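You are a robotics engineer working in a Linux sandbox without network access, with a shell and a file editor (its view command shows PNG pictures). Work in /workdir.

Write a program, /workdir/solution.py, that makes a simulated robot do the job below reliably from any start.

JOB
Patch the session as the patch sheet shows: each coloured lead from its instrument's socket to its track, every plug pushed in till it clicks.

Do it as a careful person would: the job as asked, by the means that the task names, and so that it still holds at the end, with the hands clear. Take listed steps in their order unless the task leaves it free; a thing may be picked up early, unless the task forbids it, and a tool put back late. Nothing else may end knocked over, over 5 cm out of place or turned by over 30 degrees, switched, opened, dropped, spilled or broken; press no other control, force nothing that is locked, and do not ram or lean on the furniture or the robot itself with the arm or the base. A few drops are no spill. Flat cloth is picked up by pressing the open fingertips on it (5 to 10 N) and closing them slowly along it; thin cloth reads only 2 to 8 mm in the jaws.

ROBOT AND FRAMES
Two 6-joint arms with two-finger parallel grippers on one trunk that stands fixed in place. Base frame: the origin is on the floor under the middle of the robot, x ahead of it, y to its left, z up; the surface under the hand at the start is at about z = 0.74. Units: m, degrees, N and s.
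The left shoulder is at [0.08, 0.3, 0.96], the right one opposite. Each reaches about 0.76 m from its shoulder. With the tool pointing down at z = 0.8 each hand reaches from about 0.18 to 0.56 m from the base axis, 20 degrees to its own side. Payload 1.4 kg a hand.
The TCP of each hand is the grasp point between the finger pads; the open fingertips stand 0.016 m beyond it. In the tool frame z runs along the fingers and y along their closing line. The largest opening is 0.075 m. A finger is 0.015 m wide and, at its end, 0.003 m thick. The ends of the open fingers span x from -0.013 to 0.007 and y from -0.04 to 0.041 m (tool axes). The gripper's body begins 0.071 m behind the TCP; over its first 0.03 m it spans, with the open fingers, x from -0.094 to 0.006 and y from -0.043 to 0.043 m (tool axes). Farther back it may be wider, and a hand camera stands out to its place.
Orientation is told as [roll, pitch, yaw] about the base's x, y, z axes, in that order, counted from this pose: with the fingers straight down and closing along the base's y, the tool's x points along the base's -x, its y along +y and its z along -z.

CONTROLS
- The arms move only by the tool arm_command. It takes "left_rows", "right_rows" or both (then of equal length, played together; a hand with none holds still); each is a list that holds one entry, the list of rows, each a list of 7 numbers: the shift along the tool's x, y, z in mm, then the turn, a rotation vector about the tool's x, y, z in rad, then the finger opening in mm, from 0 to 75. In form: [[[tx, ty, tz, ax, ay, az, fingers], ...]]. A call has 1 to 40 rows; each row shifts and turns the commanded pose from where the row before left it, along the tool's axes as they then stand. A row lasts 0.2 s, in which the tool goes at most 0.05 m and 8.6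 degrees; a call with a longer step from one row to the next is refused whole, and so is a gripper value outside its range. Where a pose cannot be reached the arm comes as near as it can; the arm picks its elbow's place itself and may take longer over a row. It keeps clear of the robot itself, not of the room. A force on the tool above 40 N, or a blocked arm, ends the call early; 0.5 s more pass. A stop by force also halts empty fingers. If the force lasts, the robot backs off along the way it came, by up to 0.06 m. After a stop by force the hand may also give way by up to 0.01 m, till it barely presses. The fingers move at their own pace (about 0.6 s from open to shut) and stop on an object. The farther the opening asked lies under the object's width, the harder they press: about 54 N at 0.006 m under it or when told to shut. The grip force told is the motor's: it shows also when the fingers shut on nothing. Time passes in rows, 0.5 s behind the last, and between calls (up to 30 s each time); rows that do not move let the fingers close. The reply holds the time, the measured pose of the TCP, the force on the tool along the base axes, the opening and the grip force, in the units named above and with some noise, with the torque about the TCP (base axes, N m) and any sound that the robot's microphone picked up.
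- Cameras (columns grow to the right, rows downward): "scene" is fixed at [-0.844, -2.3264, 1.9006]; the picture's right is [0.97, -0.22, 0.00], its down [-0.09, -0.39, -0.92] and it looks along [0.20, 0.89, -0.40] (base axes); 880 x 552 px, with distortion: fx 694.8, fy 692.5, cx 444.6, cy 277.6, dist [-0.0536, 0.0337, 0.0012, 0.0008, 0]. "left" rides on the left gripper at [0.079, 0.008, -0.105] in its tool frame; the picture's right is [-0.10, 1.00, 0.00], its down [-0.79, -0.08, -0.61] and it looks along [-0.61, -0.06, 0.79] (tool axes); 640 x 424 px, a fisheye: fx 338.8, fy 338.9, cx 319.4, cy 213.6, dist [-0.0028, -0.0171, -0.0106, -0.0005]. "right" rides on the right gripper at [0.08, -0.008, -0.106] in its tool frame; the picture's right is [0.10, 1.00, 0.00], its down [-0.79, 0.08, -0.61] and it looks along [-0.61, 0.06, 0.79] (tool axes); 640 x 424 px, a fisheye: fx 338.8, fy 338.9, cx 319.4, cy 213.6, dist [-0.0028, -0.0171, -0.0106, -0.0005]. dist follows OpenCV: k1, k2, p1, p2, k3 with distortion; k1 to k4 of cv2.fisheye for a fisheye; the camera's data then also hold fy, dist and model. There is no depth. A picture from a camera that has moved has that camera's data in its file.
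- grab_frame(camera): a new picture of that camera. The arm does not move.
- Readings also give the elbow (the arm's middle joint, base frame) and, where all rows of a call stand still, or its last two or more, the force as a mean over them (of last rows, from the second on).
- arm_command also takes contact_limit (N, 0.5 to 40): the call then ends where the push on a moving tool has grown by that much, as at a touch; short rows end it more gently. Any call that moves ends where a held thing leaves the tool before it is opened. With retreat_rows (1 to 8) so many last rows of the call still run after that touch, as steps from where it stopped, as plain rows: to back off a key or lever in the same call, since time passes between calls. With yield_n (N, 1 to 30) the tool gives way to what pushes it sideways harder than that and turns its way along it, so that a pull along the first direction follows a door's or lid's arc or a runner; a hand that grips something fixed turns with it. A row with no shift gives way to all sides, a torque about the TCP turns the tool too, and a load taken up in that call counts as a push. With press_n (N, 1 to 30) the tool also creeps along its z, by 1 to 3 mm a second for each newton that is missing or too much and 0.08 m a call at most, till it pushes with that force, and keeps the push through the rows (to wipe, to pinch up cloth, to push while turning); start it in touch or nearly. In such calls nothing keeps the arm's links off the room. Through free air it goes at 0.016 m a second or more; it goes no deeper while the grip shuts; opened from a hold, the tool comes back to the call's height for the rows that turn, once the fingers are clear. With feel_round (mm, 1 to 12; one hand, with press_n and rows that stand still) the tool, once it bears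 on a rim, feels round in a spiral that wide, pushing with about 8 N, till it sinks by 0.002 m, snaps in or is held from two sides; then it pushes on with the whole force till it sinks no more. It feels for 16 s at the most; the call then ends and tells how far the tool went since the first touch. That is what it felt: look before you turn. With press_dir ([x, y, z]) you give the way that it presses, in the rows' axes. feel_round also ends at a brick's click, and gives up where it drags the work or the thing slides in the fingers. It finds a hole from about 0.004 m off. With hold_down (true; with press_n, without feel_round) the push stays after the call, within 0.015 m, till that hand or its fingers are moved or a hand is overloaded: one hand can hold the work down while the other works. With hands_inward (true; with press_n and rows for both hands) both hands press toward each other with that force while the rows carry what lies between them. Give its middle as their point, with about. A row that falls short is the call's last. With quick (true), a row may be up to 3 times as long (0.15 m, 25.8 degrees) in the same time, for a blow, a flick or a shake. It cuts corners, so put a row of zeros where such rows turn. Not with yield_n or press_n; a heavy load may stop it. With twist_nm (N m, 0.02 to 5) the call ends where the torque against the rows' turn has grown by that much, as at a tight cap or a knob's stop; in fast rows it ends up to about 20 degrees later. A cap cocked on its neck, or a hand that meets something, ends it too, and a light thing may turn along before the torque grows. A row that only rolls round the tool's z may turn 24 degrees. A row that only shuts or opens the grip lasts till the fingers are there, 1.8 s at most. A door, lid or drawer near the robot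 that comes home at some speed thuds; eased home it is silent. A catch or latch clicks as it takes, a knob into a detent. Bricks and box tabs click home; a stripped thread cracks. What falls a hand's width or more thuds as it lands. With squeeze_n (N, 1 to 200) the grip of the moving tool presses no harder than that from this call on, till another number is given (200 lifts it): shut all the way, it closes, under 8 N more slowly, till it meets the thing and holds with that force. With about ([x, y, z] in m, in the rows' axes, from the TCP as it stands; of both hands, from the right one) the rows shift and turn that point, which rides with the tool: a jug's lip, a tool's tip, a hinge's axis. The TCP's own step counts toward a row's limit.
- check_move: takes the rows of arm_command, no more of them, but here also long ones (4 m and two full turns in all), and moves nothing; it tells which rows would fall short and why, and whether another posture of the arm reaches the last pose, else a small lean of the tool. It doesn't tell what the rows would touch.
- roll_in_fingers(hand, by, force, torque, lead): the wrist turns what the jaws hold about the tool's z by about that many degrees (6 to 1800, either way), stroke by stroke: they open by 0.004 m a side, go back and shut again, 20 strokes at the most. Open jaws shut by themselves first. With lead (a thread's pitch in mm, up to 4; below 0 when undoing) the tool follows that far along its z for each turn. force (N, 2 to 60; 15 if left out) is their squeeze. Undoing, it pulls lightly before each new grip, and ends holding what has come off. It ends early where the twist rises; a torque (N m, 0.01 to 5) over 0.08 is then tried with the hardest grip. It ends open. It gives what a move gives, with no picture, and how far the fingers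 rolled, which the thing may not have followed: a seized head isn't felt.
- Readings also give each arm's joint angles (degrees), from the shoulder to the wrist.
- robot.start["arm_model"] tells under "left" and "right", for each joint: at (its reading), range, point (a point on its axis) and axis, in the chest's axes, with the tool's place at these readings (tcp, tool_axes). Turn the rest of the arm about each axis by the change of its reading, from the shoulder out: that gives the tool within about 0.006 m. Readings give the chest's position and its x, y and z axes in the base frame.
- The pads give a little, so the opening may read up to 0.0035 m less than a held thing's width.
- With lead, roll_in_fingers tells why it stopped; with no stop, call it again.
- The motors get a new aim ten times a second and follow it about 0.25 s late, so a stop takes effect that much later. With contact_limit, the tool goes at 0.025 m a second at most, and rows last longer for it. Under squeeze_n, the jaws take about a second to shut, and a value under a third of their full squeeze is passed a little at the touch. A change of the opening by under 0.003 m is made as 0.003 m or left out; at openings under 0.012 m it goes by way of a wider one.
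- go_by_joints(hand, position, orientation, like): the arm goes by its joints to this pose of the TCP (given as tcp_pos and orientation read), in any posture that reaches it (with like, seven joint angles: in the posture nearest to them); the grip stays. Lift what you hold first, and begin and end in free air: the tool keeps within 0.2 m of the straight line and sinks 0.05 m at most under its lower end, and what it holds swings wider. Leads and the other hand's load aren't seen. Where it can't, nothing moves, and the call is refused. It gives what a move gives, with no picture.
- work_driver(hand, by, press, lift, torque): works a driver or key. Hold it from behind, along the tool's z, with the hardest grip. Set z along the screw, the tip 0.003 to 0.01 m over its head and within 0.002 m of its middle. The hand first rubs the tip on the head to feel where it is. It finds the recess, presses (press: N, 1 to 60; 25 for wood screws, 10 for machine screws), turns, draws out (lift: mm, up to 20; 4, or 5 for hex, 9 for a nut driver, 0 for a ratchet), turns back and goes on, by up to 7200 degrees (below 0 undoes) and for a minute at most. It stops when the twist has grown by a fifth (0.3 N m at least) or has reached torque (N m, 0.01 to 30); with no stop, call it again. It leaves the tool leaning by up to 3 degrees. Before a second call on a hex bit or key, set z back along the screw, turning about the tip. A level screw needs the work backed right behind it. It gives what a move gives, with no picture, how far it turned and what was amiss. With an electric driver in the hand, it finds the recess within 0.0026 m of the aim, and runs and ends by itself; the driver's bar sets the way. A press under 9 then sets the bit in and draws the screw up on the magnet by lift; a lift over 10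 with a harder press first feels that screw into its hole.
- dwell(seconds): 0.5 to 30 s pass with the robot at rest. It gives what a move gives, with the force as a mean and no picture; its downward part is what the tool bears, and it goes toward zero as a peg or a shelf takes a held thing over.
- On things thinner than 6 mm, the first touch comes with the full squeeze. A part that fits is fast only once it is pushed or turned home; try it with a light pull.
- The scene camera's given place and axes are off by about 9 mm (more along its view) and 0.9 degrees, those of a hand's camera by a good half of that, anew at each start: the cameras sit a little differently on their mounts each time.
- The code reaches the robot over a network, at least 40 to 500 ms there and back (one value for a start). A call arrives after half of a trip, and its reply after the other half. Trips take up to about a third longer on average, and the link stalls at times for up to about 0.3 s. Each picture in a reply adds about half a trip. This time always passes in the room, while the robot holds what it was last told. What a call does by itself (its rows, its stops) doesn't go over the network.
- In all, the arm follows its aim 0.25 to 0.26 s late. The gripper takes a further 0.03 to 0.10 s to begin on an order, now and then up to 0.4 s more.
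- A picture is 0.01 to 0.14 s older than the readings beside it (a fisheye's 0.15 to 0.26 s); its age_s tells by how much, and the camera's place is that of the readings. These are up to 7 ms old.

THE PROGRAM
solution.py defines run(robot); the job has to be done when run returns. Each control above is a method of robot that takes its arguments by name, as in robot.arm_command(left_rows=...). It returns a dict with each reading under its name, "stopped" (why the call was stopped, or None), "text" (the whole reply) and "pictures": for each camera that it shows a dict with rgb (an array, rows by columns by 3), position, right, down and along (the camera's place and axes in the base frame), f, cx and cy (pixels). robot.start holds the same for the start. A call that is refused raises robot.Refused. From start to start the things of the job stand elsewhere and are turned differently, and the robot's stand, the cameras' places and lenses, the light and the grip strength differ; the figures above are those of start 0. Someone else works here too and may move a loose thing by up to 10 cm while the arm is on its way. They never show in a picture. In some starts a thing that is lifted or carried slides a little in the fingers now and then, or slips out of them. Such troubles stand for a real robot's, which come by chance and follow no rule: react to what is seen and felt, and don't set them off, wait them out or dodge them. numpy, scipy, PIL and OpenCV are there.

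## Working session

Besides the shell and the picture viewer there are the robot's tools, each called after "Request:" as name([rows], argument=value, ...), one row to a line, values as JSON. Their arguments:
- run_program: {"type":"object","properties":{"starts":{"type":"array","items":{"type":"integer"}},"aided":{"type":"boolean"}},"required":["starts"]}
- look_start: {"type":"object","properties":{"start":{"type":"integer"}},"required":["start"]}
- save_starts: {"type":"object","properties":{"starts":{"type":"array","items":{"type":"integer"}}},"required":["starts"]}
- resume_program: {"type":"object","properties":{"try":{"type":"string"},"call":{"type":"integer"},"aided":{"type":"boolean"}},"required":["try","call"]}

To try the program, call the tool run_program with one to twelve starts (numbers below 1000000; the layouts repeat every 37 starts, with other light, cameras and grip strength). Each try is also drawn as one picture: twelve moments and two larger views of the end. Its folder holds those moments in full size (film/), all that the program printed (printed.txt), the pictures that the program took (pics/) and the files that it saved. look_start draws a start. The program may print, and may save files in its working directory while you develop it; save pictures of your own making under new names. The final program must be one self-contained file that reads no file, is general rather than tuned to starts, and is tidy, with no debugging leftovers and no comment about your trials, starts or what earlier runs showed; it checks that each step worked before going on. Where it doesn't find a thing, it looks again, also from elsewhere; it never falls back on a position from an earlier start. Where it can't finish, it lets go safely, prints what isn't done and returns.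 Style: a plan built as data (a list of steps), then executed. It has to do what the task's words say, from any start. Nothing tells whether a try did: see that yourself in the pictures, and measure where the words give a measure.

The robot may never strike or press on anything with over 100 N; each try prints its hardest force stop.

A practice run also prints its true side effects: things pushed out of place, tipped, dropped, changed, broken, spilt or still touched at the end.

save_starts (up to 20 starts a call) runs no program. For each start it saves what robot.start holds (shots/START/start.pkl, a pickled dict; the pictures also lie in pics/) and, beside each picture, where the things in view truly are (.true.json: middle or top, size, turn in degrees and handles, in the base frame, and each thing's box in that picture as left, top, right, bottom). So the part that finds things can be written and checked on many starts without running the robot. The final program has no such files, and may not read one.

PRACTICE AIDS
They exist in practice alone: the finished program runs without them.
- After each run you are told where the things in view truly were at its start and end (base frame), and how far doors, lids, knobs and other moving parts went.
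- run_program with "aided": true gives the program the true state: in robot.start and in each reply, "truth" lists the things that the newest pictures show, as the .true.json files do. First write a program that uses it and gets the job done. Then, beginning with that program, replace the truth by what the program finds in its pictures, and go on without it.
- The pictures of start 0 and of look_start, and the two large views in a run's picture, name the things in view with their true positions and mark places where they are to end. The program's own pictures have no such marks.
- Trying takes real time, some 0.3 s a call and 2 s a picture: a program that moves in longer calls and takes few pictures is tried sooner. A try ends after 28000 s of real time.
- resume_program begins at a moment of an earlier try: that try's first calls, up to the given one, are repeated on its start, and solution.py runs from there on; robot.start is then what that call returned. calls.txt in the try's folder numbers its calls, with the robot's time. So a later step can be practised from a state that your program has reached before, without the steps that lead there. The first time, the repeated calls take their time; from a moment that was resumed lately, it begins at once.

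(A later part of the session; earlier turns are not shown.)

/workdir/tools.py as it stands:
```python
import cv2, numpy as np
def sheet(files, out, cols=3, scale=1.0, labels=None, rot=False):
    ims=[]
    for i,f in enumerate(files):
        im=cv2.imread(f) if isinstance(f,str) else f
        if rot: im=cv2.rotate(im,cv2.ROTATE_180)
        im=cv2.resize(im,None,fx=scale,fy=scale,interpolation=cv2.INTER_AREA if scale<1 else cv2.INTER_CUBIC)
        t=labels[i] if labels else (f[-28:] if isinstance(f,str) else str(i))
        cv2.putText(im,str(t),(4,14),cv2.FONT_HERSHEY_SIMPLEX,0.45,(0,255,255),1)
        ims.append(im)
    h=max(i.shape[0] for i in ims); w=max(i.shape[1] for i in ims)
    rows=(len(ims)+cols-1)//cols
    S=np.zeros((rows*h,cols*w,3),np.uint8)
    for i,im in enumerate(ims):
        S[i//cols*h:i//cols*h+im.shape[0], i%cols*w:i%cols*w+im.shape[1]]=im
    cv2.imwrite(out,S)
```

View /workdir/tmp/a.png

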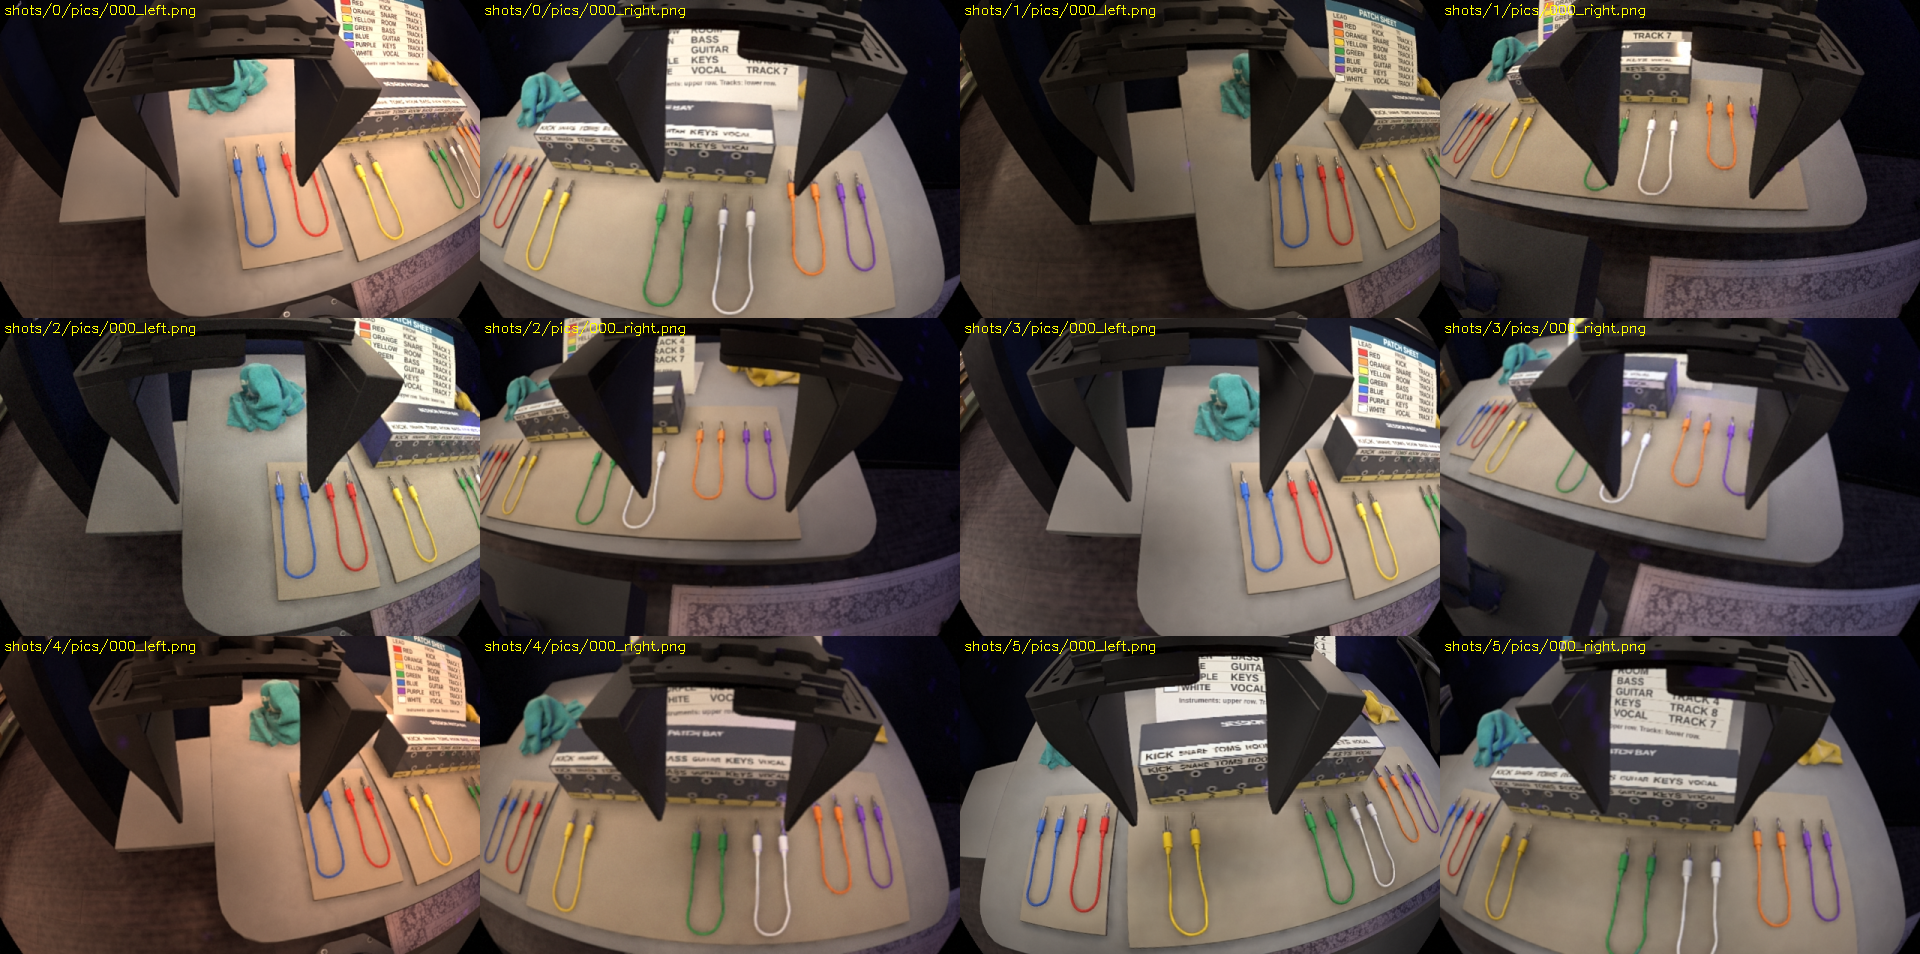

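View /workdir/tmp/b.png

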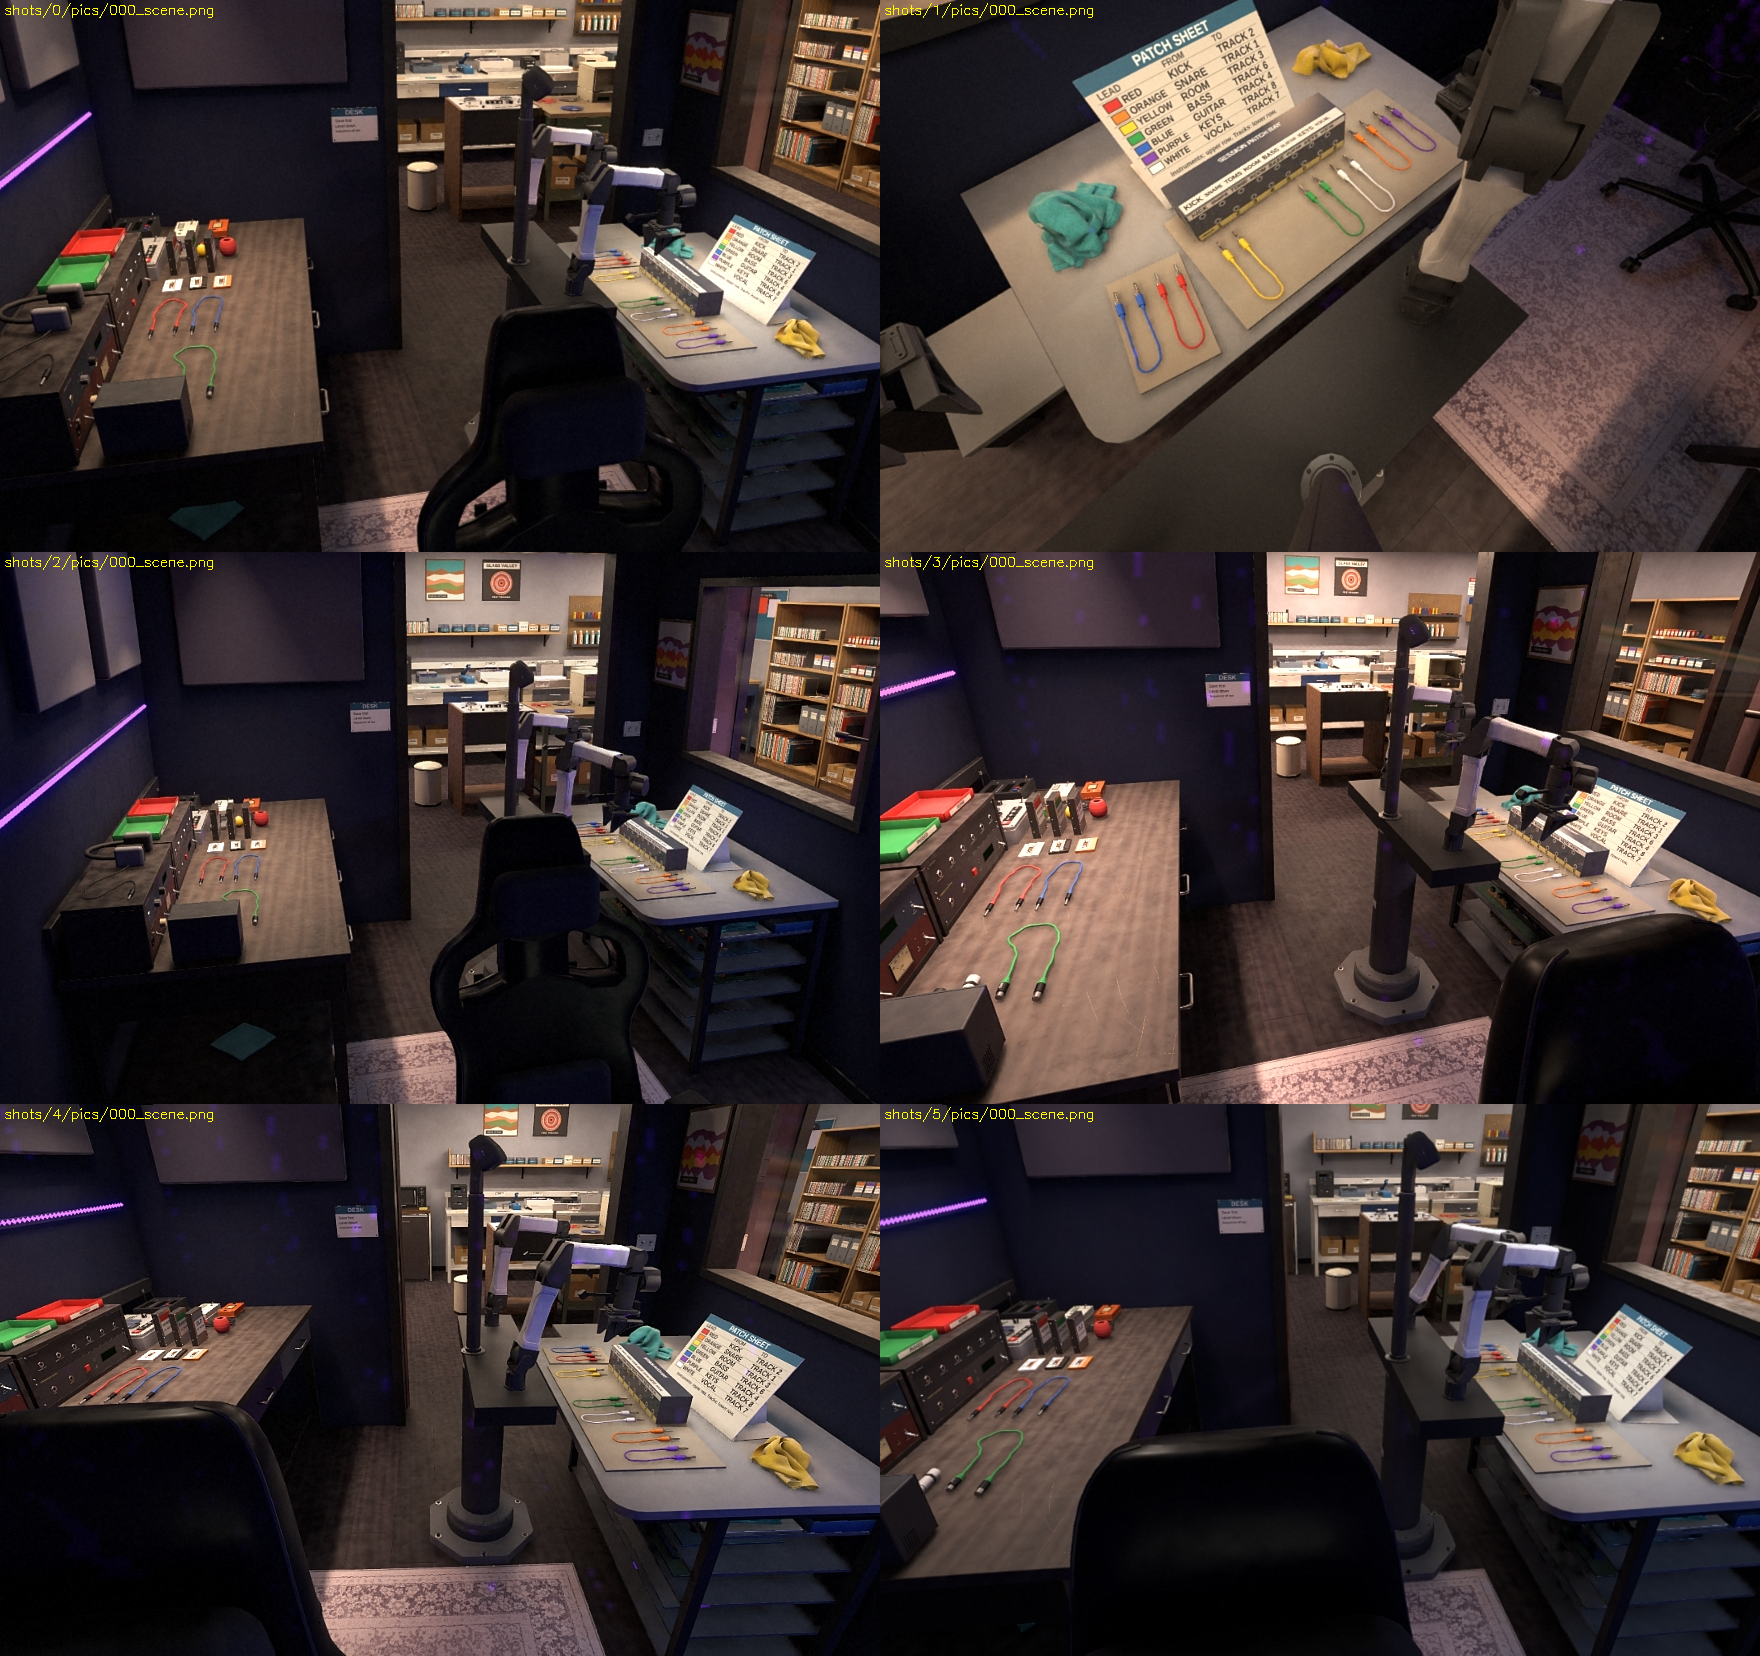

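```bash
cd /workdir; python3 -c "
import json,pickle,numpy as np
names=set()
for s in range(37):
    T={}
    for c in ('scene','left','right'):
        for t in json.load(open(f'shots/{s}/pics/000_{c}.true.json'))['things']:
            names.add(t['name'])
            T.setdefault(t['name'],set()).add((tuple(t['centre']),t.get('yaw')))
    st=pickle.load(open(f'shots/{s}/start.pkl','rb'))
    print(s,st['left_tcp_pos'],st['right_tcp_pos'],st['left_orientation'],st['chest position'], np.round(st['pictures']['scene']['position'],2))
    print('   ',' '.join(k.split()[0]+':'+str(sorted(v)[0]) for k,v in T.items() if 'plug' in k))
print(names)
"
python3 -c "
from tools import *
import pickle,json
ims=[]
for s in range(37):
    im=cv2.imread(f'shots/{s}/pics/000_scene.png')
    ims.append(im)
sheet(ims[6:],'tmp/b.png',cols=5,scale=0.45,labels=list(range(6,37)))
"
```

```text
0 [0.3084, 0.2992, 1.0145] [0.3237, -0.3157, 1.0143] [-0.1, -0.2, -0.2] [0.0001, 0.0001, 0.96] [-0.84 -2.33  1.9 ]
    red:((0.488, 0.129, 0.755), -92.0) orange:((0.5, -0.467, 0.755), -90.0) yellow:((0.44, -0.012, 0.755), -90.0) green:((0.44, -0.252, 0.755), -90.0) blue:((0.492, 0.221, 0.755), -92.0)
1 [0.3074, 0.3005, 1.014] [0.1585, -0.539, 1.0142] [0.2, 0.0, -0.2] [-0.0001, -0.0001, 0.96] [ 0.   -0.04  1.47]
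    red:((0.455, -0.009, 0.755), -102.0) orange:((0.5, -0.617, 0.755), -90.0) yellow:((0.44, -0.162, 0.755), -90.0) green:((0.44, -0.402, 0.755), -90.0) blue:((0.475, 0.081, 0.755), -102.0)
2 [0.3076, 0.3003, 1.0149] [0.1775, -0.5319, 1.0151] [0.2, 0.0, -0.2] [-0.0001, 0.0002, 0.96] [-0.95 -2.84  1.85]
    red:((0.463, 0.083, 0.755), -95.0) orange:((0.5, -0.517, 0.755), -90.0) yellow:((0.44, -0.062, 0.755), -90.0) green:((0.44, -0.302, 0.755), -90.0) blue:((0.471, 0.174, 0.755), -95.0)
3 [0.307, 0.2991, 1.0148] [0.1762, -0.5349, 1.015] [-0.2, 0.1, -0.2] [0.0002, -0.0, 0.9599] [-0.76 -1.63  1.6 ]
    red:((0.5, 0.074, 0.755), -90.0) orange:((0.5, -0.517, 0.755), -90.0) yellow:((0.44, -0.062, 0.755), -90.0) green:((0.44, -0.302, 0.755), -90.0) blue:((0.5, 0.166, 0.755), -90.0)
4 [0.302, 0.3913, 1.0126] [0.3379, -0.2468, 1.014] [0.5, 0.2, 0.2] [-0.0001, -0.0001, 0.96] [-0.2  -1.62  1.53]
    red:((0.477, 0.134, 0.755), -92.0) orange:((0.5, -0.467, 0.755), -90.0) yellow:((0.44, -0.012, 0.755), -90.0) green:((0.44, -0.252, 0.755), -90.0) blue:((0.481, 0.226, 0.755), -92.0)
5 [0.2741, 0.023, 1.0124] [0.3082, -0.2458, 1.014] [-1.2, -0.7, -0.2] [0.0001, -0.0, 0.9601] [-0.46 -1.6   1.57]
    red:((0.429, 0.189, 0.755), -93.0) orange:((0.45, -0.417, 0.755), -90.0) yellow:((0.39, 0.038, 0.755), -90.0) green:((0.39, -0.202, 0.755), -90.0) blue:((0.435, 0.281, 0.755), -93.0)
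6 [0.3073, 0.2992, 1.0139] [0.1788, -0.5313, 1.014] [-0.2, 0.0, -0.2] [-0.0001, -0.0001, 0.9599] [-0.08  0.72  2.22]
    red:((0.477, 0.09, 0.755), -93.0) orange:((0.5, -0.517, 0.755), -90.0) yellow:((0.44, -0.062, 0.755), -90.0) green:((0.44, -0.302, 0.755), -90.0) blue:((0.481, 0.182, 0.755), -93.0)
7 [0.308, 0.2993, 1.0139] [0.1765, -0.5308, 1.0138] [-0.2, 0.0, -0.2] [-0.0001, -0.0, 0.9601] [0.23 1.27 1.29]
    red:((0.5, 0.074, 0.755), -90.0) orange:((0.5, -0.517, 0.755), -90.0) yellow:((0.44, -0.062, 0.755), -90.0) green:((0.44, -0.302, 0.755), -90.0) blue:((0.5, 0.166, 0.755), -90.0)
8 [0.3095, 0.3002, 1.0139] [0.1764, -0.531, 1.0146] [0.2, -0.5, -0.1] [-0.0, -0.0001, 0.9599] [-0.76 -1.97  1.7 ]
    red:((0.485, 0.077, 0.755), -90.0) orange:((0.5, -0.517, 0.755), -90.0) yellow:((0.44, -0.062, 0.755), -90.0) green:((0.44, -0.302, 0.755), -90.0) blue:((0.485, 0.169, 0.755), -90.0)
9 [0.3071, 0.2995, 1.0145] [0.3281, -0.3097, 1.0143] [0.0, 0.1, -0.2] [-0.0001, 0.0001, 0.9601] [-0.44 -1.72  1.43]
    red:((0.5, 0.1, 0.755), -89.0) orange:((0.5, -0.517, 0.755), -90.0) yellow:((0.44, -0.062, 0.755), -90.0) green:((0.44, -0.302, 0.755), -90.0) blue:((0.498, 0.236, 0.755), -89.0)
10 [0.3077, 0.3002, 1.0148] [0.2948, -0.262, 1.0139] [0.2, 0.0, -0.2] [-0.0001, -0.0001, 0.96] [-0.25 -1.57  1.57]
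    red:((0.367, 0.23, 0.755), -87.0) orange:((0.4, -0.417, 0.755), -90.0) yellow:((0.34, 0.038, 0.755), -90.0) green:((0.34, -0.202, 0.755), -90.0) blue:((0.363, 0.322, 0.755), -87.0)
11 [0.2694, 0.0434, 1.0144] [0.2785, -0.1839, 1.0141] [-0.3, 0.1, -0.1] [-0.0, -0.0001, 0.9601] [0.19 1.4  1.32]
    red:((0.444, 0.178, 0.755), -92.0) orange:((0.45, -0.417, 0.755), -90.0) yellow:((0.39, 0.038, 0.755), -90.0) green:((0.39, -0.202, 0.755), -90.0) blue:((0.447, 0.27, 0.755), -92.0)
12 [0.3073, 0.3006, 1.0136] [0.3085, -0.4532, 1.0137] [0.2, 0.1, -0.2] [-0.0002, 0.0001, 0.96] [-1.5  -1.5   2.16]
    red:((0.38, -0.012, 0.755), -89.0) orange:((0.4, -0.617, 0.755), -90.0) yellow:((0.34, -0.162, 0.755), -90.0) green:((0.34, -0.402, 0.755), -90.0) blue:((0.379, 0.08, 0.755), -89.0)
13 [0.3063, 0.2996, 1.0145] [0.2956, -0.3808, 1.0141] [-0.1, 0.3, -0.2] [-0.0001, 0.0001, 0.96] [-0.11 -1.69  1.32]
    red:((0.453, 0.084, 0.755), -99.0) orange:((0.5, -0.517, 0.755), -90.0) yellow:((0.44, -0.062, 0.755), -90.0) green:((0.44, -0.302, 0.755), -90.0) blue:((0.467, 0.175, 0.755), -99.0)
14 [0.3076, 0.2991, 1.0142] [0.2955, -0.3228, 1.0141] [-0.3, 0.0, -0.2] [0.0001, 0.0001, 0.9601] [-0.04 -1.66  1.57]
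    red:((0.481, 0.094, 0.755), -90.0) orange:((0.5, -0.517, 0.755), -90.0) yellow:((0.44, -0.062, 0.755), -90.0) green:((0.44, -0.302, 0.755), -90.0) blue:((0.482, 0.186, 0.755), -90.0)
15 [0.3071, 0.3002, 1.0146] [0.2765, -0.2819, 1.014] [0.2, 0.1, -0.2] [-0.0, -0.0, 0.96] [-0.58 -1.96  1.66]
    red:((0.496, 0.136, 0.755), -93.0) orange:((0.5, -0.467, 0.755), -90.0) yellow:((0.44, -0.012, 0.755), -90.0) green:((0.44, -0.252, 0.755), -90.0) blue:((0.5, 0.228, 0.755), -93.0)
16 [0.3077, 0.2999, 1.014] [0.3091, -0.2455, 1.0142] [0.1, 0.0, -0.2] [0.0001, -0.0001, 0.9599] [-0.14  1.79  1.38]
    red:((0.42, 0.135, 0.755), -96.0) orange:((0.45, -0.467, 0.755), -90.0) yellow:((0.39, -0.012, 0.755), -90.0) green:((0.39, -0.252, 0.755), -90.0) blue:((0.429, 0.226, 0.755), -96.0)
17 [0.3075, 0.3002, 1.0141] [0.2966, -0.2623, 1.0138] [0.2, 0.0, -0.3] [-0.0001, -0.0002, 0.96] [-0.49 -2.35  1.85]
    red:((0.5, 0.074, 0.755), -90.0) orange:((0.5, -0.517, 0.755), -90.0) yellow:((0.44, -0.062, 0.755), -90.0) green:((0.44, -0.302, 0.755), -90.0) blue:((0.5, 0.166, 0.755), -90.0)
18 [0.266, 0.0594, 1.0141] [0.3252, -0.2793, 1.014] [0.4, 0.2, -0.2] [0.0, 0.0, 0.9602] [ 0.4  -1.47  1.41]
    red:((0.45, 0.174, 0.755), -90.0) orange:((0.45, -0.417, 0.755), -90.0) yellow:((0.39, 0.038, 0.755), -90.0) green:((0.39, -0.202, 0.755), -90.0) blue:((0.45, 0.266, 0.755), -90.0)
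19 [0.3079, 0.3, 1.0144] [0.1777, -0.5341, 1.0147] [0.1, -0.1, -0.2] [-0.0001, 0.0001, 0.9601] [ 0.1  -1.56  1.59]
    red:((0.468, 0.091, 0.755), -92.0) orange:((0.5, -0.517, 0.755), -90.0) yellow:((0.44, -0.062, 0.755), -90.0) green:((0.44, -0.302, 0.755), -90.0) blue:((0.471, 0.183, 0.755), -92.0)
20 [0.3079, 0.2993, 1.0138] [0.1791, -0.5328, 1.0137] [-0.2, -0.1, -0.2] [0.0, -0.0001, 0.9601] [ 0.06 -1.65  1.42]
    red:((0.494, 0.087, 0.755), -93.0) orange:((0.5, -0.517, 0.755), -90.0) yellow:((0.44, -0.062, 0.755), -90.0) green:((0.44, -0.302, 0.755), -90.0) blue:((0.498, 0.179, 0.755), -93.0)
21 [0.3077, 0.3005, 1.0144] [0.2873, -0.2711, 1.014] [0.2, 0.0, -0.2] [-0.0, -0.0001, 0.9599] [-0.29 -2.08  1.37]
    red:((0.474, 0.092, 0.755), -91.0) orange:((0.5, -0.517, 0.755), -90.0) yellow:((0.44, -0.062, 0.755), -90.0) green:((0.44, -0.302, 0.755), -90.0) blue:((0.475, 0.184, 0.755), -91.0)
22 [0.3075, 0.3003, 1.0144] [0.2588, -0.2979, 1.0138] [0.2, 0.0, -0.2] [0.0, 0.0001, 0.9599] [ 0.23 -1.67  1.3 ]
    red:((0.385, 0.033, 0.755), -92.0) orange:((0.4, -0.567, 0.755), -90.0) yellow:((0.34, -0.112, 0.755), -90.0) green:((0.34, -0.352, 0.755), -90.0) blue:((0.389, 0.124, 0.755), -92.0)
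23 [0.3073, 0.3, 1.0143] [0.178, -0.535, 1.0142] [0.2, 0.1, -0.2] [0.0001, 0.0, 0.9599] [-0.55 -2.54  1.3 ]
    red:((0.487, 0.08, 0.755), -94.0) orange:((0.5, -0.517, 0.755), -90.0) yellow:((0.44, -0.062, 0.755), -90.0) green:((0.44, -0.302, 0.755), -90.0) blue:((0.494, 0.172, 0.755), -94.0)
24 [0.3078, 0.3006, 1.0136] [0.1768, -0.5311, 1.0144] [0.2, 0.0, -0.2] [0.0, -0.0002, 0.9601] [0.04 0.68 2.23]
    red:((0.5, 0.074, 0.755), -90.0) orange:((0.5, -0.517, 0.755), -90.0) yellow:((0.44, -0.062, 0.755), -90.0) green:((0.44, -0.302, 0.755), -90.0) blue:((0.5, 0.166, 0.755), -90.0)
25 [0.306, 0.299, 1.0135] [0.1798, -0.53, 1.0134] [-0.2, 0.4, -0.2] [0.0001, -0.0002, 0.9599] [-0.43 -2.13  1.29]
    red:((0.486, 0.097, 0.755), -92.0) orange:((0.5, -0.517, 0.755), -90.0) yellow:((0.44, -0.062, 0.755), -90.0) green:((0.44, -0.302, 0.755), -90.0) blue:((0.489, 0.189, 0.755), -92.0)
26 [0.3083, 0.3, 1.0141] [0.284, -0.4182, 1.0137] [0.1, -0.1, -0.2] [-0.0, 0.0001, 0.96] [-0.21 -2.53  1.41]
    red:((0.348, 0.042, 0.755), -91.0) orange:((0.4, -0.567, 0.755), -90.0) yellow:((0.34, -0.112, 0.755), -90.0) green:((0.34, -0.352, 0.755), -90.0) blue:((0.349, 0.134, 0.755), -91.0)
27 [0.3076, 0.2993, 1.0141] [0.1764, -0.5319, 1.0142] [-0.1, 0.0, -0.1] [-0.0, -0.0002, 0.96] [0.35 1.22 1.38]
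    red:((0.485, 0.126, 0.755), -88.0) orange:((0.5, -0.517, 0.755), -90.0) yellow:((0.44, -0.062, 0.755), -90.0) green:((0.44, -0.302, 0.755), -90.0) blue:((0.482, 0.218, 0.755), -88.0)
28 [0.3079, 0.3007, 1.0147] [0.3136, -0.3603, 1.014] [0.2, -0.1, -0.2] [-0.0, -0.0001, 0.9602] [-0.31 -1.7   1.48]
    red:((0.446, 0.099, 0.755), -101.0) orange:((0.5, -0.517, 0.755), -90.0) yellow:((0.44, -0.062, 0.755), -90.0) green:((0.44, -0.302, 0.755), -90.0) blue:((0.463, 0.189, 0.755), -101.0)
29 [0.2678, 0.0562, 1.0141] [0.3122, -0.2415, 1.0138] [0.0, -0.2, -0.2] [0.0, 0.0001, 0.9601] [-0.24 -2.31  1.85]
    red:((0.435, 0.237, 0.755), -88.0) orange:((0.45, -0.417, 0.755), -90.0) yellow:((0.39, 0.038, 0.755), -90.0) green:((0.39, -0.202, 0.755), -90.0) blue:((0.431, 0.329, 0.755), -88.0)
30 [0.3073, 0.2994, 1.0142] [0.1803, -0.5327, 1.0143] [-0.2, 0.0, -0.2] [0.0001, -0.0001, 0.96] [0.2  2.08 1.47]
    red:((0.45, 0.094, 0.755), -101.0) orange:((0.5, -0.517, 0.755), -90.0) yellow:((0.44, -0.062, 0.755), -90.0) green:((0.44, -0.302, 0.755), -90.0) blue:((0.468, 0.184, 0.755), -101.0)
31 [0.3064, 0.2994, 1.0143] [0.3096, -0.2957, 1.0138] [-0.2, 0.3, -0.2] [0.0001, 0.0, 0.9599] [-0.03 -2.46  1.57]
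    red:((0.49, 0.134, 0.755), -86.0) orange:((0.5, -0.517, 0.755), -90.0) yellow:((0.44, -0.062, 0.755), -90.0) green:((0.44, -0.302, 0.755), -90.0) blue:((0.483, 0.226, 0.755), -86.0)
32 [0.3075, 0.3002, 1.0138] [0.3159, -0.393, 1.014] [0.1, 0.0, -0.2] [-0.0001, -0.0, 0.9601] [ 0.02 -0.03  1.47]
    red:((0.475, 0.094, 0.755), -98.0) orange:((0.5, -0.517, 0.755), -90.0) yellow:((0.44, -0.062, 0.755), -90.0) green:((0.44, -0.302, 0.755), -90.0) blue:((0.488, 0.185, 0.755), -98.0)
33 [0.3079, 0.2994, 1.0138] [0.2879, -0.27, 1.014] [-0.1, -0.1, -0.2] [-0.0002, -0.0002, 0.9601] [ 0.12 -1.66  1.19]
    red:((0.473, 0.135, 0.755), -89.0) orange:((0.5, -0.517, 0.755), -90.0) yellow:((0.44, -0.062, 0.755), -90.0) green:((0.44, -0.302, 0.755), -90.0) blue:((0.471, 0.227, 0.755), -89.0)
34 [0.3079, 0.3004, 1.0139] [0.1587, -0.5427, 1.0139] [0.2, -0.1, -0.2] [-0.0001, 0.0002, 0.9601] [-0.19 -2.41  1.84]
    red:((0.49, -0.013, 0.755), -95.0) orange:((0.5, -0.617, 0.755), -90.0) yellow:((0.44, -0.162, 0.755), -90.0) green:((0.44, -0.402, 0.755), -90.0) blue:((0.498, 0.079, 0.755), -95.0)
35 [0.3076, 0.3, 1.0129] [0.3089, -0.3103, 1.0139] [0.2, 0.0, -0.2] [0.0001, 0.0001, 0.96] [ 0.11 -1.61  1.38]
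    red:((0.483, 0.138, 0.755), -89.0) orange:((0.5, -0.517, 0.755), -90.0) yellow:((0.44, -0.062, 0.755), -90.0) green:((0.44, -0.302, 0.755), -90.0) blue:((0.482, 0.23, 0.755), -89.0)
36 [0.3078, 0.2992, 1.0142] [0.3236, -0.3171, 1.0142] [-0.2, 0.0, -0.1] [0.0001, -0.0001, 0.96] [-0.4  -2.36  1.79]
    red:((0.453, 0.095, 0.755), -95.0) orange:((0.5, -0.517, 0.755), -90.0) yellow:((0.44, -0.062, 0.755), -90.0) green:((0.44, -0.302, 0.755), -90.0) blue:((0.46, 0.186, 0.755), -95.0)
{'orange jack plug', 'blue jack lead', 'orange jack lead', 'blue jack plug', 'yellow jack plug', 'green jack lead', 'purple jack lead', 'yellow jack lead', 'red jack lead', 'red jack plug', 'green jack plug'}
```

View /workdir/tmp/b.png

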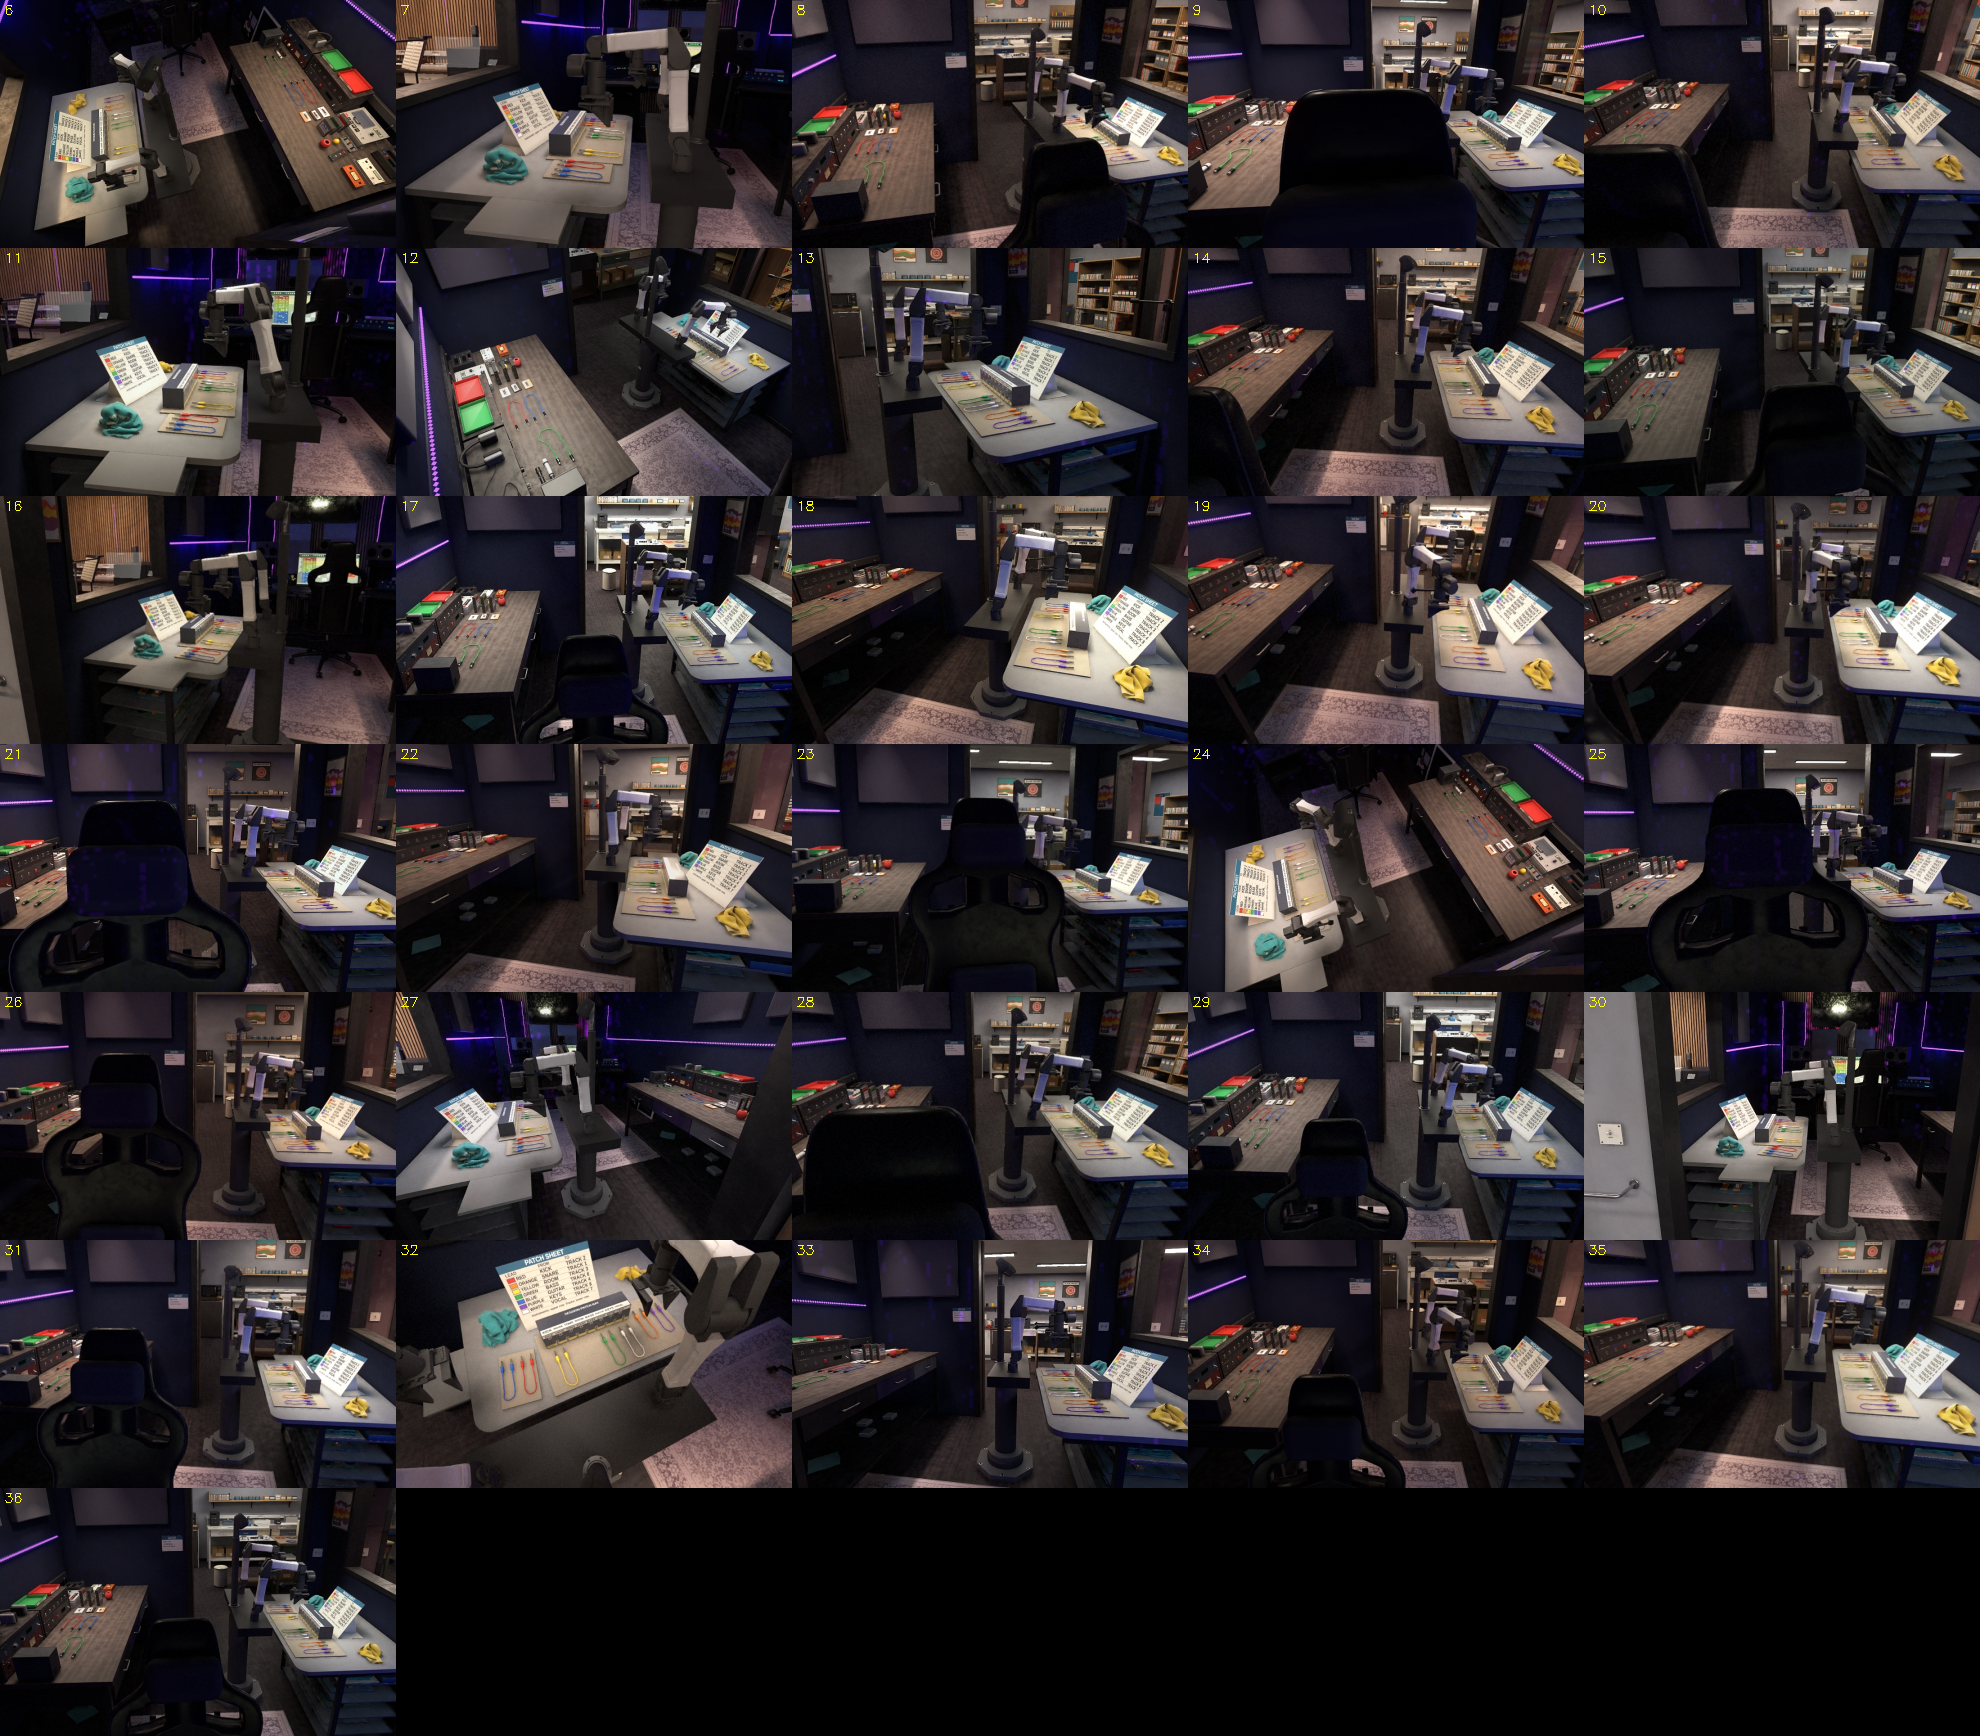

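```bash
cd /workdir; cat > base.py <<'E'
import numpy as np, cv2, pickle, math
from scipy.spatial.transform import Rotation as Rot
R0=np.diag([-1.,1.,-1.])
def rpy2R(o): return Rot.from_euler('xyz',o,degrees=True).as_matrix()@R0
def R2rpy(R): return Rot.from_matrix(R@R0.T).as_euler('xyz',degrees=True)
class Arm:
    def __init__(s,robot,side):
        s.robot=robot; s.side=side; s.last=robot.start
        s.p=np.array(robot.start[side+'_tcp_pos'],float); s.R=rpy2R(robot.start[side+'_orientation']); s.g=75
    def meas(s):
        return np.array(s.last[s.side+'_tcp_pos'],float), rpy2R(s.last[s.side+'_orientation'])
    def rows(s,p,R,g=None,step=0.03,ang=6,hold=0):
        g=s.g if g is None else g
        p=np.array(p,float)
        rv=Rot.from_matrix(s.R.T@R).as_rotvec()
        n=max(1,int(np.ceil(max(np.linalg.norm(p-s.p)/step,np.degrees(np.linalg.norm(rv))/ang))))
        rows=[];Rc=s.R.copy()
        for i in range(n):
            d=Rc.T@((p-s.p)/n)*1000
            rows.append([*map(float,d),*map(float,rv/n),float(g)])
            Rc=Rc@Rot.from_rotvec(rv/n).as_matrix()
        rows+=[[0,0,0,0,0,0,float(g)]]*hold
        return rows
    def move(s,p,R=None,g=None,step=0.03,ang=6,hold=0,**kw):
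        R=s.R if R is None else R
        rows=s.rows(p,R,g,step,ang,hold)
        s.last=s.robot.arm_command(**{s.side+'_rows':[rows]},**kw)
        s.p=np.array(p,float); s.R=R; s.g=s.g if g is None else g
        return s.last
    def show(s,tag=''):
        p,R=s.meas(); L=s.last
        print(tag,s.side,'t',L['time_s'],'cmd',np.round(s.p,4),np.round(R2rpy(s.R),1),'err mm',np.round((p-s.p)*1000,1),'rpy',L[s.side+'_orientation'],'F',L[s.side+'_wrist_force'],'g',L[s.side+'_grip_width'],L[s.side+'_gripper_force'],'q',L[s.side+'_joint angles'],'stop',L['stopped'],'pics',list(L.get('pictures',{})))
E
cat > main.py <<'E'
def run(robot):
    L=Arm(robot,'left'); A=Arm(robot,'right')
    out=[]
    def snap(c):
        r=robot.grab_frame(camera=c); out.append(r); return r
    print(robot.start['text'])
    r=A.move([0.33,-0.25,0.95],rpy2R([0,-20,0])); A.show(); print(r['text'])
    r=snap('right'); print(r['text'])
    for p,o in [([0.40,-0.25,0.90],[0,-30,0]),([0.40,-0.13,0.88],[0,-30,0]),([0.42,-0.13,0.83],[0,-30,0]),([0.47,-0.13,0.80],[0,-25,0]),([0.47,-0.13,0.79],[0,-25,0]),([0.45,-0.13,0.9],[0,-25,0]),([0.5,-0.13,0.95],[0,-25,0]),([0.5,-0.13,0.97],[0,-5,0]),([0.35,-0.3,0.95],[0,-5,0])]:
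        A.move(p,rpy2R(o),hold=1); A.show(); snap('right')
    for p,o in [([0.35,0.15,0.92],[0,-10,0]),([0.42,0.10,0.86],[0,-20,-40]),([0.45,0.08,0.86],[0,-20,-60])]:
        L.move(p,rpy2R(o),hold=1); L.show(); snap('left')
    A.move([0.40,-0.25,0.88],rpy2R([0,-25,0]),hold=1); A.show(); snap('left'); 
    A.move(A.p,g=14,hold=3); A.show(); snap('right'); snap('left')
    A.move(A.p,g=0,hold=3); A.show(); snap('right')
    snap('scene')
    pickle.dump(out,open('out.pkl','wb'))
E
cat base.py main.py > solution.py
```

```text
(no output)
```

Request:
run_program(starts=[0], aided=true)

```text
start 0: the program ran to its end; ended at 36 s after 34 calls; force stops 0; side effects: none; picture: runs/003_start0/film.png
truly, at the start (base frame, m): red jack lead middle [0.387, 0.155, 0.751]; red jack plug middle [0.49, 0.173, 0.755], turned -92.0 degrees; red jack plug middle [0.488, 0.129, 0.755], turned -92.0 degrees; orange jack lead middle [0.398, -0.446, 0.751]; orange jack plug middle [0.5, -0.423, 0.755], turned -90.0 degrees; orange jack plug middle [0.5, -0.467, 0.755], turned -90.0 degrees; yellow jack lead middle [0.338, 0.009, 0.751]; yellow jack plug middle [0.44, 0.032, 0.755], turned -90.0 degrees; yellow jack plug middle [0.44, -0.012, 0.755], turned -90.0 degrees; green jack lead middle [0.338, -0.23, 0.751]; green jack plug middle [0.44, -0.208, 0.755], turned -90.0 degrees; green jack plug middle [0.44, -0.252, 0.755], turned -90.0 degrees; blue jack lead middle [0.39, 0.247, 0.751]; blue jack plug middle [0.493, 0.265, 0.755], turned -92.0 degrees; blue jack plug middle [0.492, 0.221, 0.755], turned -92.0 degrees; purple jack lead middle [0.398, -0.541, 0.751]
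truly, at the end (base frame, m): red jack lead middle [0.387, 0.155, 0.751]; red jack plug middle [0.49, 0.173, 0.755], turned -92.0 degrees; red jack plug middle [0.488, 0.129, 0.755], turned -92.0 degrees; orange jack lead middle [0.398, -0.446, 0.751]; orange jack plug middle [0.5, -0.423, 0.755], turned -90.0 degrees; orange jack plug middle [0.5, -0.467, 0.755], turned -90.0 degrees; yellow jack lead middle [0.338, 0.009, 0.751]; yellow jack plug middle [0.44, 0.032, 0.755], turned -90.0 degrees; yellow jack plug middle [0.44, -0.012, 0.755], turned -90.0 degrees; green jack lead middle [0.338, -0.23, 0.751]; green jack plug middle [0.44, -0.208, 0.755], turned -90.0 degrees; green jack plug middle [0.44, -0.252, 0.755], turned -90.0 degrees; blue jack lead middle [0.39, 0.247, 0.751]; blue jack plug middle [0.493, 0.265, 0.755], turned -92.0 degrees; blue jack plug middle [0.492, 0.221, 0.755], turned -92.0 degrees; purple jack lead middle [0.398, -0.541, 0.751]
   0.] err mm [-1.   0.8 -0.2] rpy [-0.1, -30.2, -0.3] F [0.3, 0.2, 0.7] g 0.0749 0.0 q [28.6, 21.4, 0.0, 117.2, 14.4, 104.2, 25.6] stop None pics []
 right t 9.5 cmd [ 0.47 -0.13  0.8 ] [  0. -25.   0.] err mm [-0.1  0.5  1.1] rpy [-0.1, -25.2, -0.3] F [-2.5, -0.5, -0.3] g 0.0749 0.1 q [24.3, 35.7, 0.0, 100.6, 20.6, 100.3, 22.6] stop None pics []
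 right t 11.1 cmd [ 0.47 -0.13  0.79] [  0. -25.   0.] err mm [-0.9  0.   2.5] rpy [-0.2, -25.1, -0.3] F [0.3, 0.2, 1.3] g 0.0749 0.1 q [24.3, 36.7, 0.0, 101.3, 19.0, 100.4, 22.6] stop None pics []
 right t 13.2 cmd [ 0.45 -0.13  0.9 ] [  0. -25.   0.] err mm [0.3 0.7 0.8] rpy [0.1, -25.0, -0.1] F [1.5, 0.5, 1.4] g 0.0749 0.1 q [25.3, 23.6, 0.0, 94.8, 38.7, 100.4, 23.3] stop None pics []
 right t 15.3 cmd [ 0.5  -0.13  0.95] [  0. -25.   0.] err mm [-1.   1.6  1.9] rpy [0.0, -25.3, -0.3] F [-2.0, -0.8, -0.9] g 0.0749 0.0 q [22.8, 32.2, 0.0, 70.3, 54.0, 99.6, 21.1] stop None pics []
 right t 17.3 cmd [ 0.5  -0.13  0.97] [ 0. -5.  0.] err mm [ -5.6  -0.8 -10.1] rpy [-0.7, -9.7, -0.2] F [2.6, 1.6, 0.1] g 0.0749 0.1 q [20.8, 54.4, 0.0, 28.3, 88.5, 94.1, 20.7] stop None pics []
 right t 20.3 cmd [ 0.35 -0.3   0.95] [ 0. -5.  0.] err mm [ -2.    0.1 -27.2] rpy [-0.3, -10.5, -0.3] F [0.4, 0.1, 0.1] g 0.0749 0.0 q [0.2, 4.7, 0.0, 111.9, 52.9, 90.4, 0.5] stop None pics []
 left t 23.1 cmd [0.35 0.15 0.92] [  0. -10.   0.] err mm [-1.   1.4  0.7] rpy [-0.2, -10.1, -0.2] F [1.1, 0.4, -0.1] g 0.0749 0.0 q [26.0, 12.9, 0.0, 102.8, 55.2, 94.2, 25.5] stop None pics []
 left t 25.9 cmd [0.42 0.1  0.86] [  0. -20. -40.] err mm [-0.4  0.7  0.4] rpy [0.3, -20.0, -39.8] F [0.1, -0.4, 0.1] g 0.0749 0.1 q [28.7, 26.4, 0.0, 99.6, 34.3, 86.5, -10.5] stop None pics []
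 left t 28.1 cmd [0.45 0.08 0.86] [  0. -20. -60.] err mm [-0.2  0.2  0.7] rpy [0.2, -19.9, -60.0] F [-2.0, 1.2, 0.2] g 0.0749 0.0 q [28.4, 34.9, 0.0, 85.9, 41.9, 79.9, -30.0] stop None pics []
 right t 30.4 cmd [ 0.4  -0.25  0.88] [  0. -25.   0.] err mm [  4.3   1.5 -17.4] rpy [0.3, -31.0, 0.0] F [-0.2, -0.3, 0.2] g 0.0749 0.2 q [9.7, 6.0, 0.0, 129.1, 14.3, 94.7, 8.4] stop None pics []
 right t 32.7 cmd [ 0.4  -0.25  0.88] [  0. -25.   0.] err mm [  4.2   0.7 -17.5] rpy [0.3, -30.9, -0.1] F [0.9, -0.6, 0.7] g 0.0137 0.1 q [9.5, 6.0, 0.0, 129.2, 14.3, 94.6, 8.3] stop None pics []
 right t 35.3 cmd [ 0.4  -0.25  0.88] [  0. -25.   0.] err mm [  4.    1.5 -17.6] rpy [0.3, -30.9, -0.1] F [-0.5, 0.1, -0.3] g 0.0 41.8 q [9.7, 6.0, 0.0, 129.1, 14.3, 94.7, 8.4] stop None pics []
```

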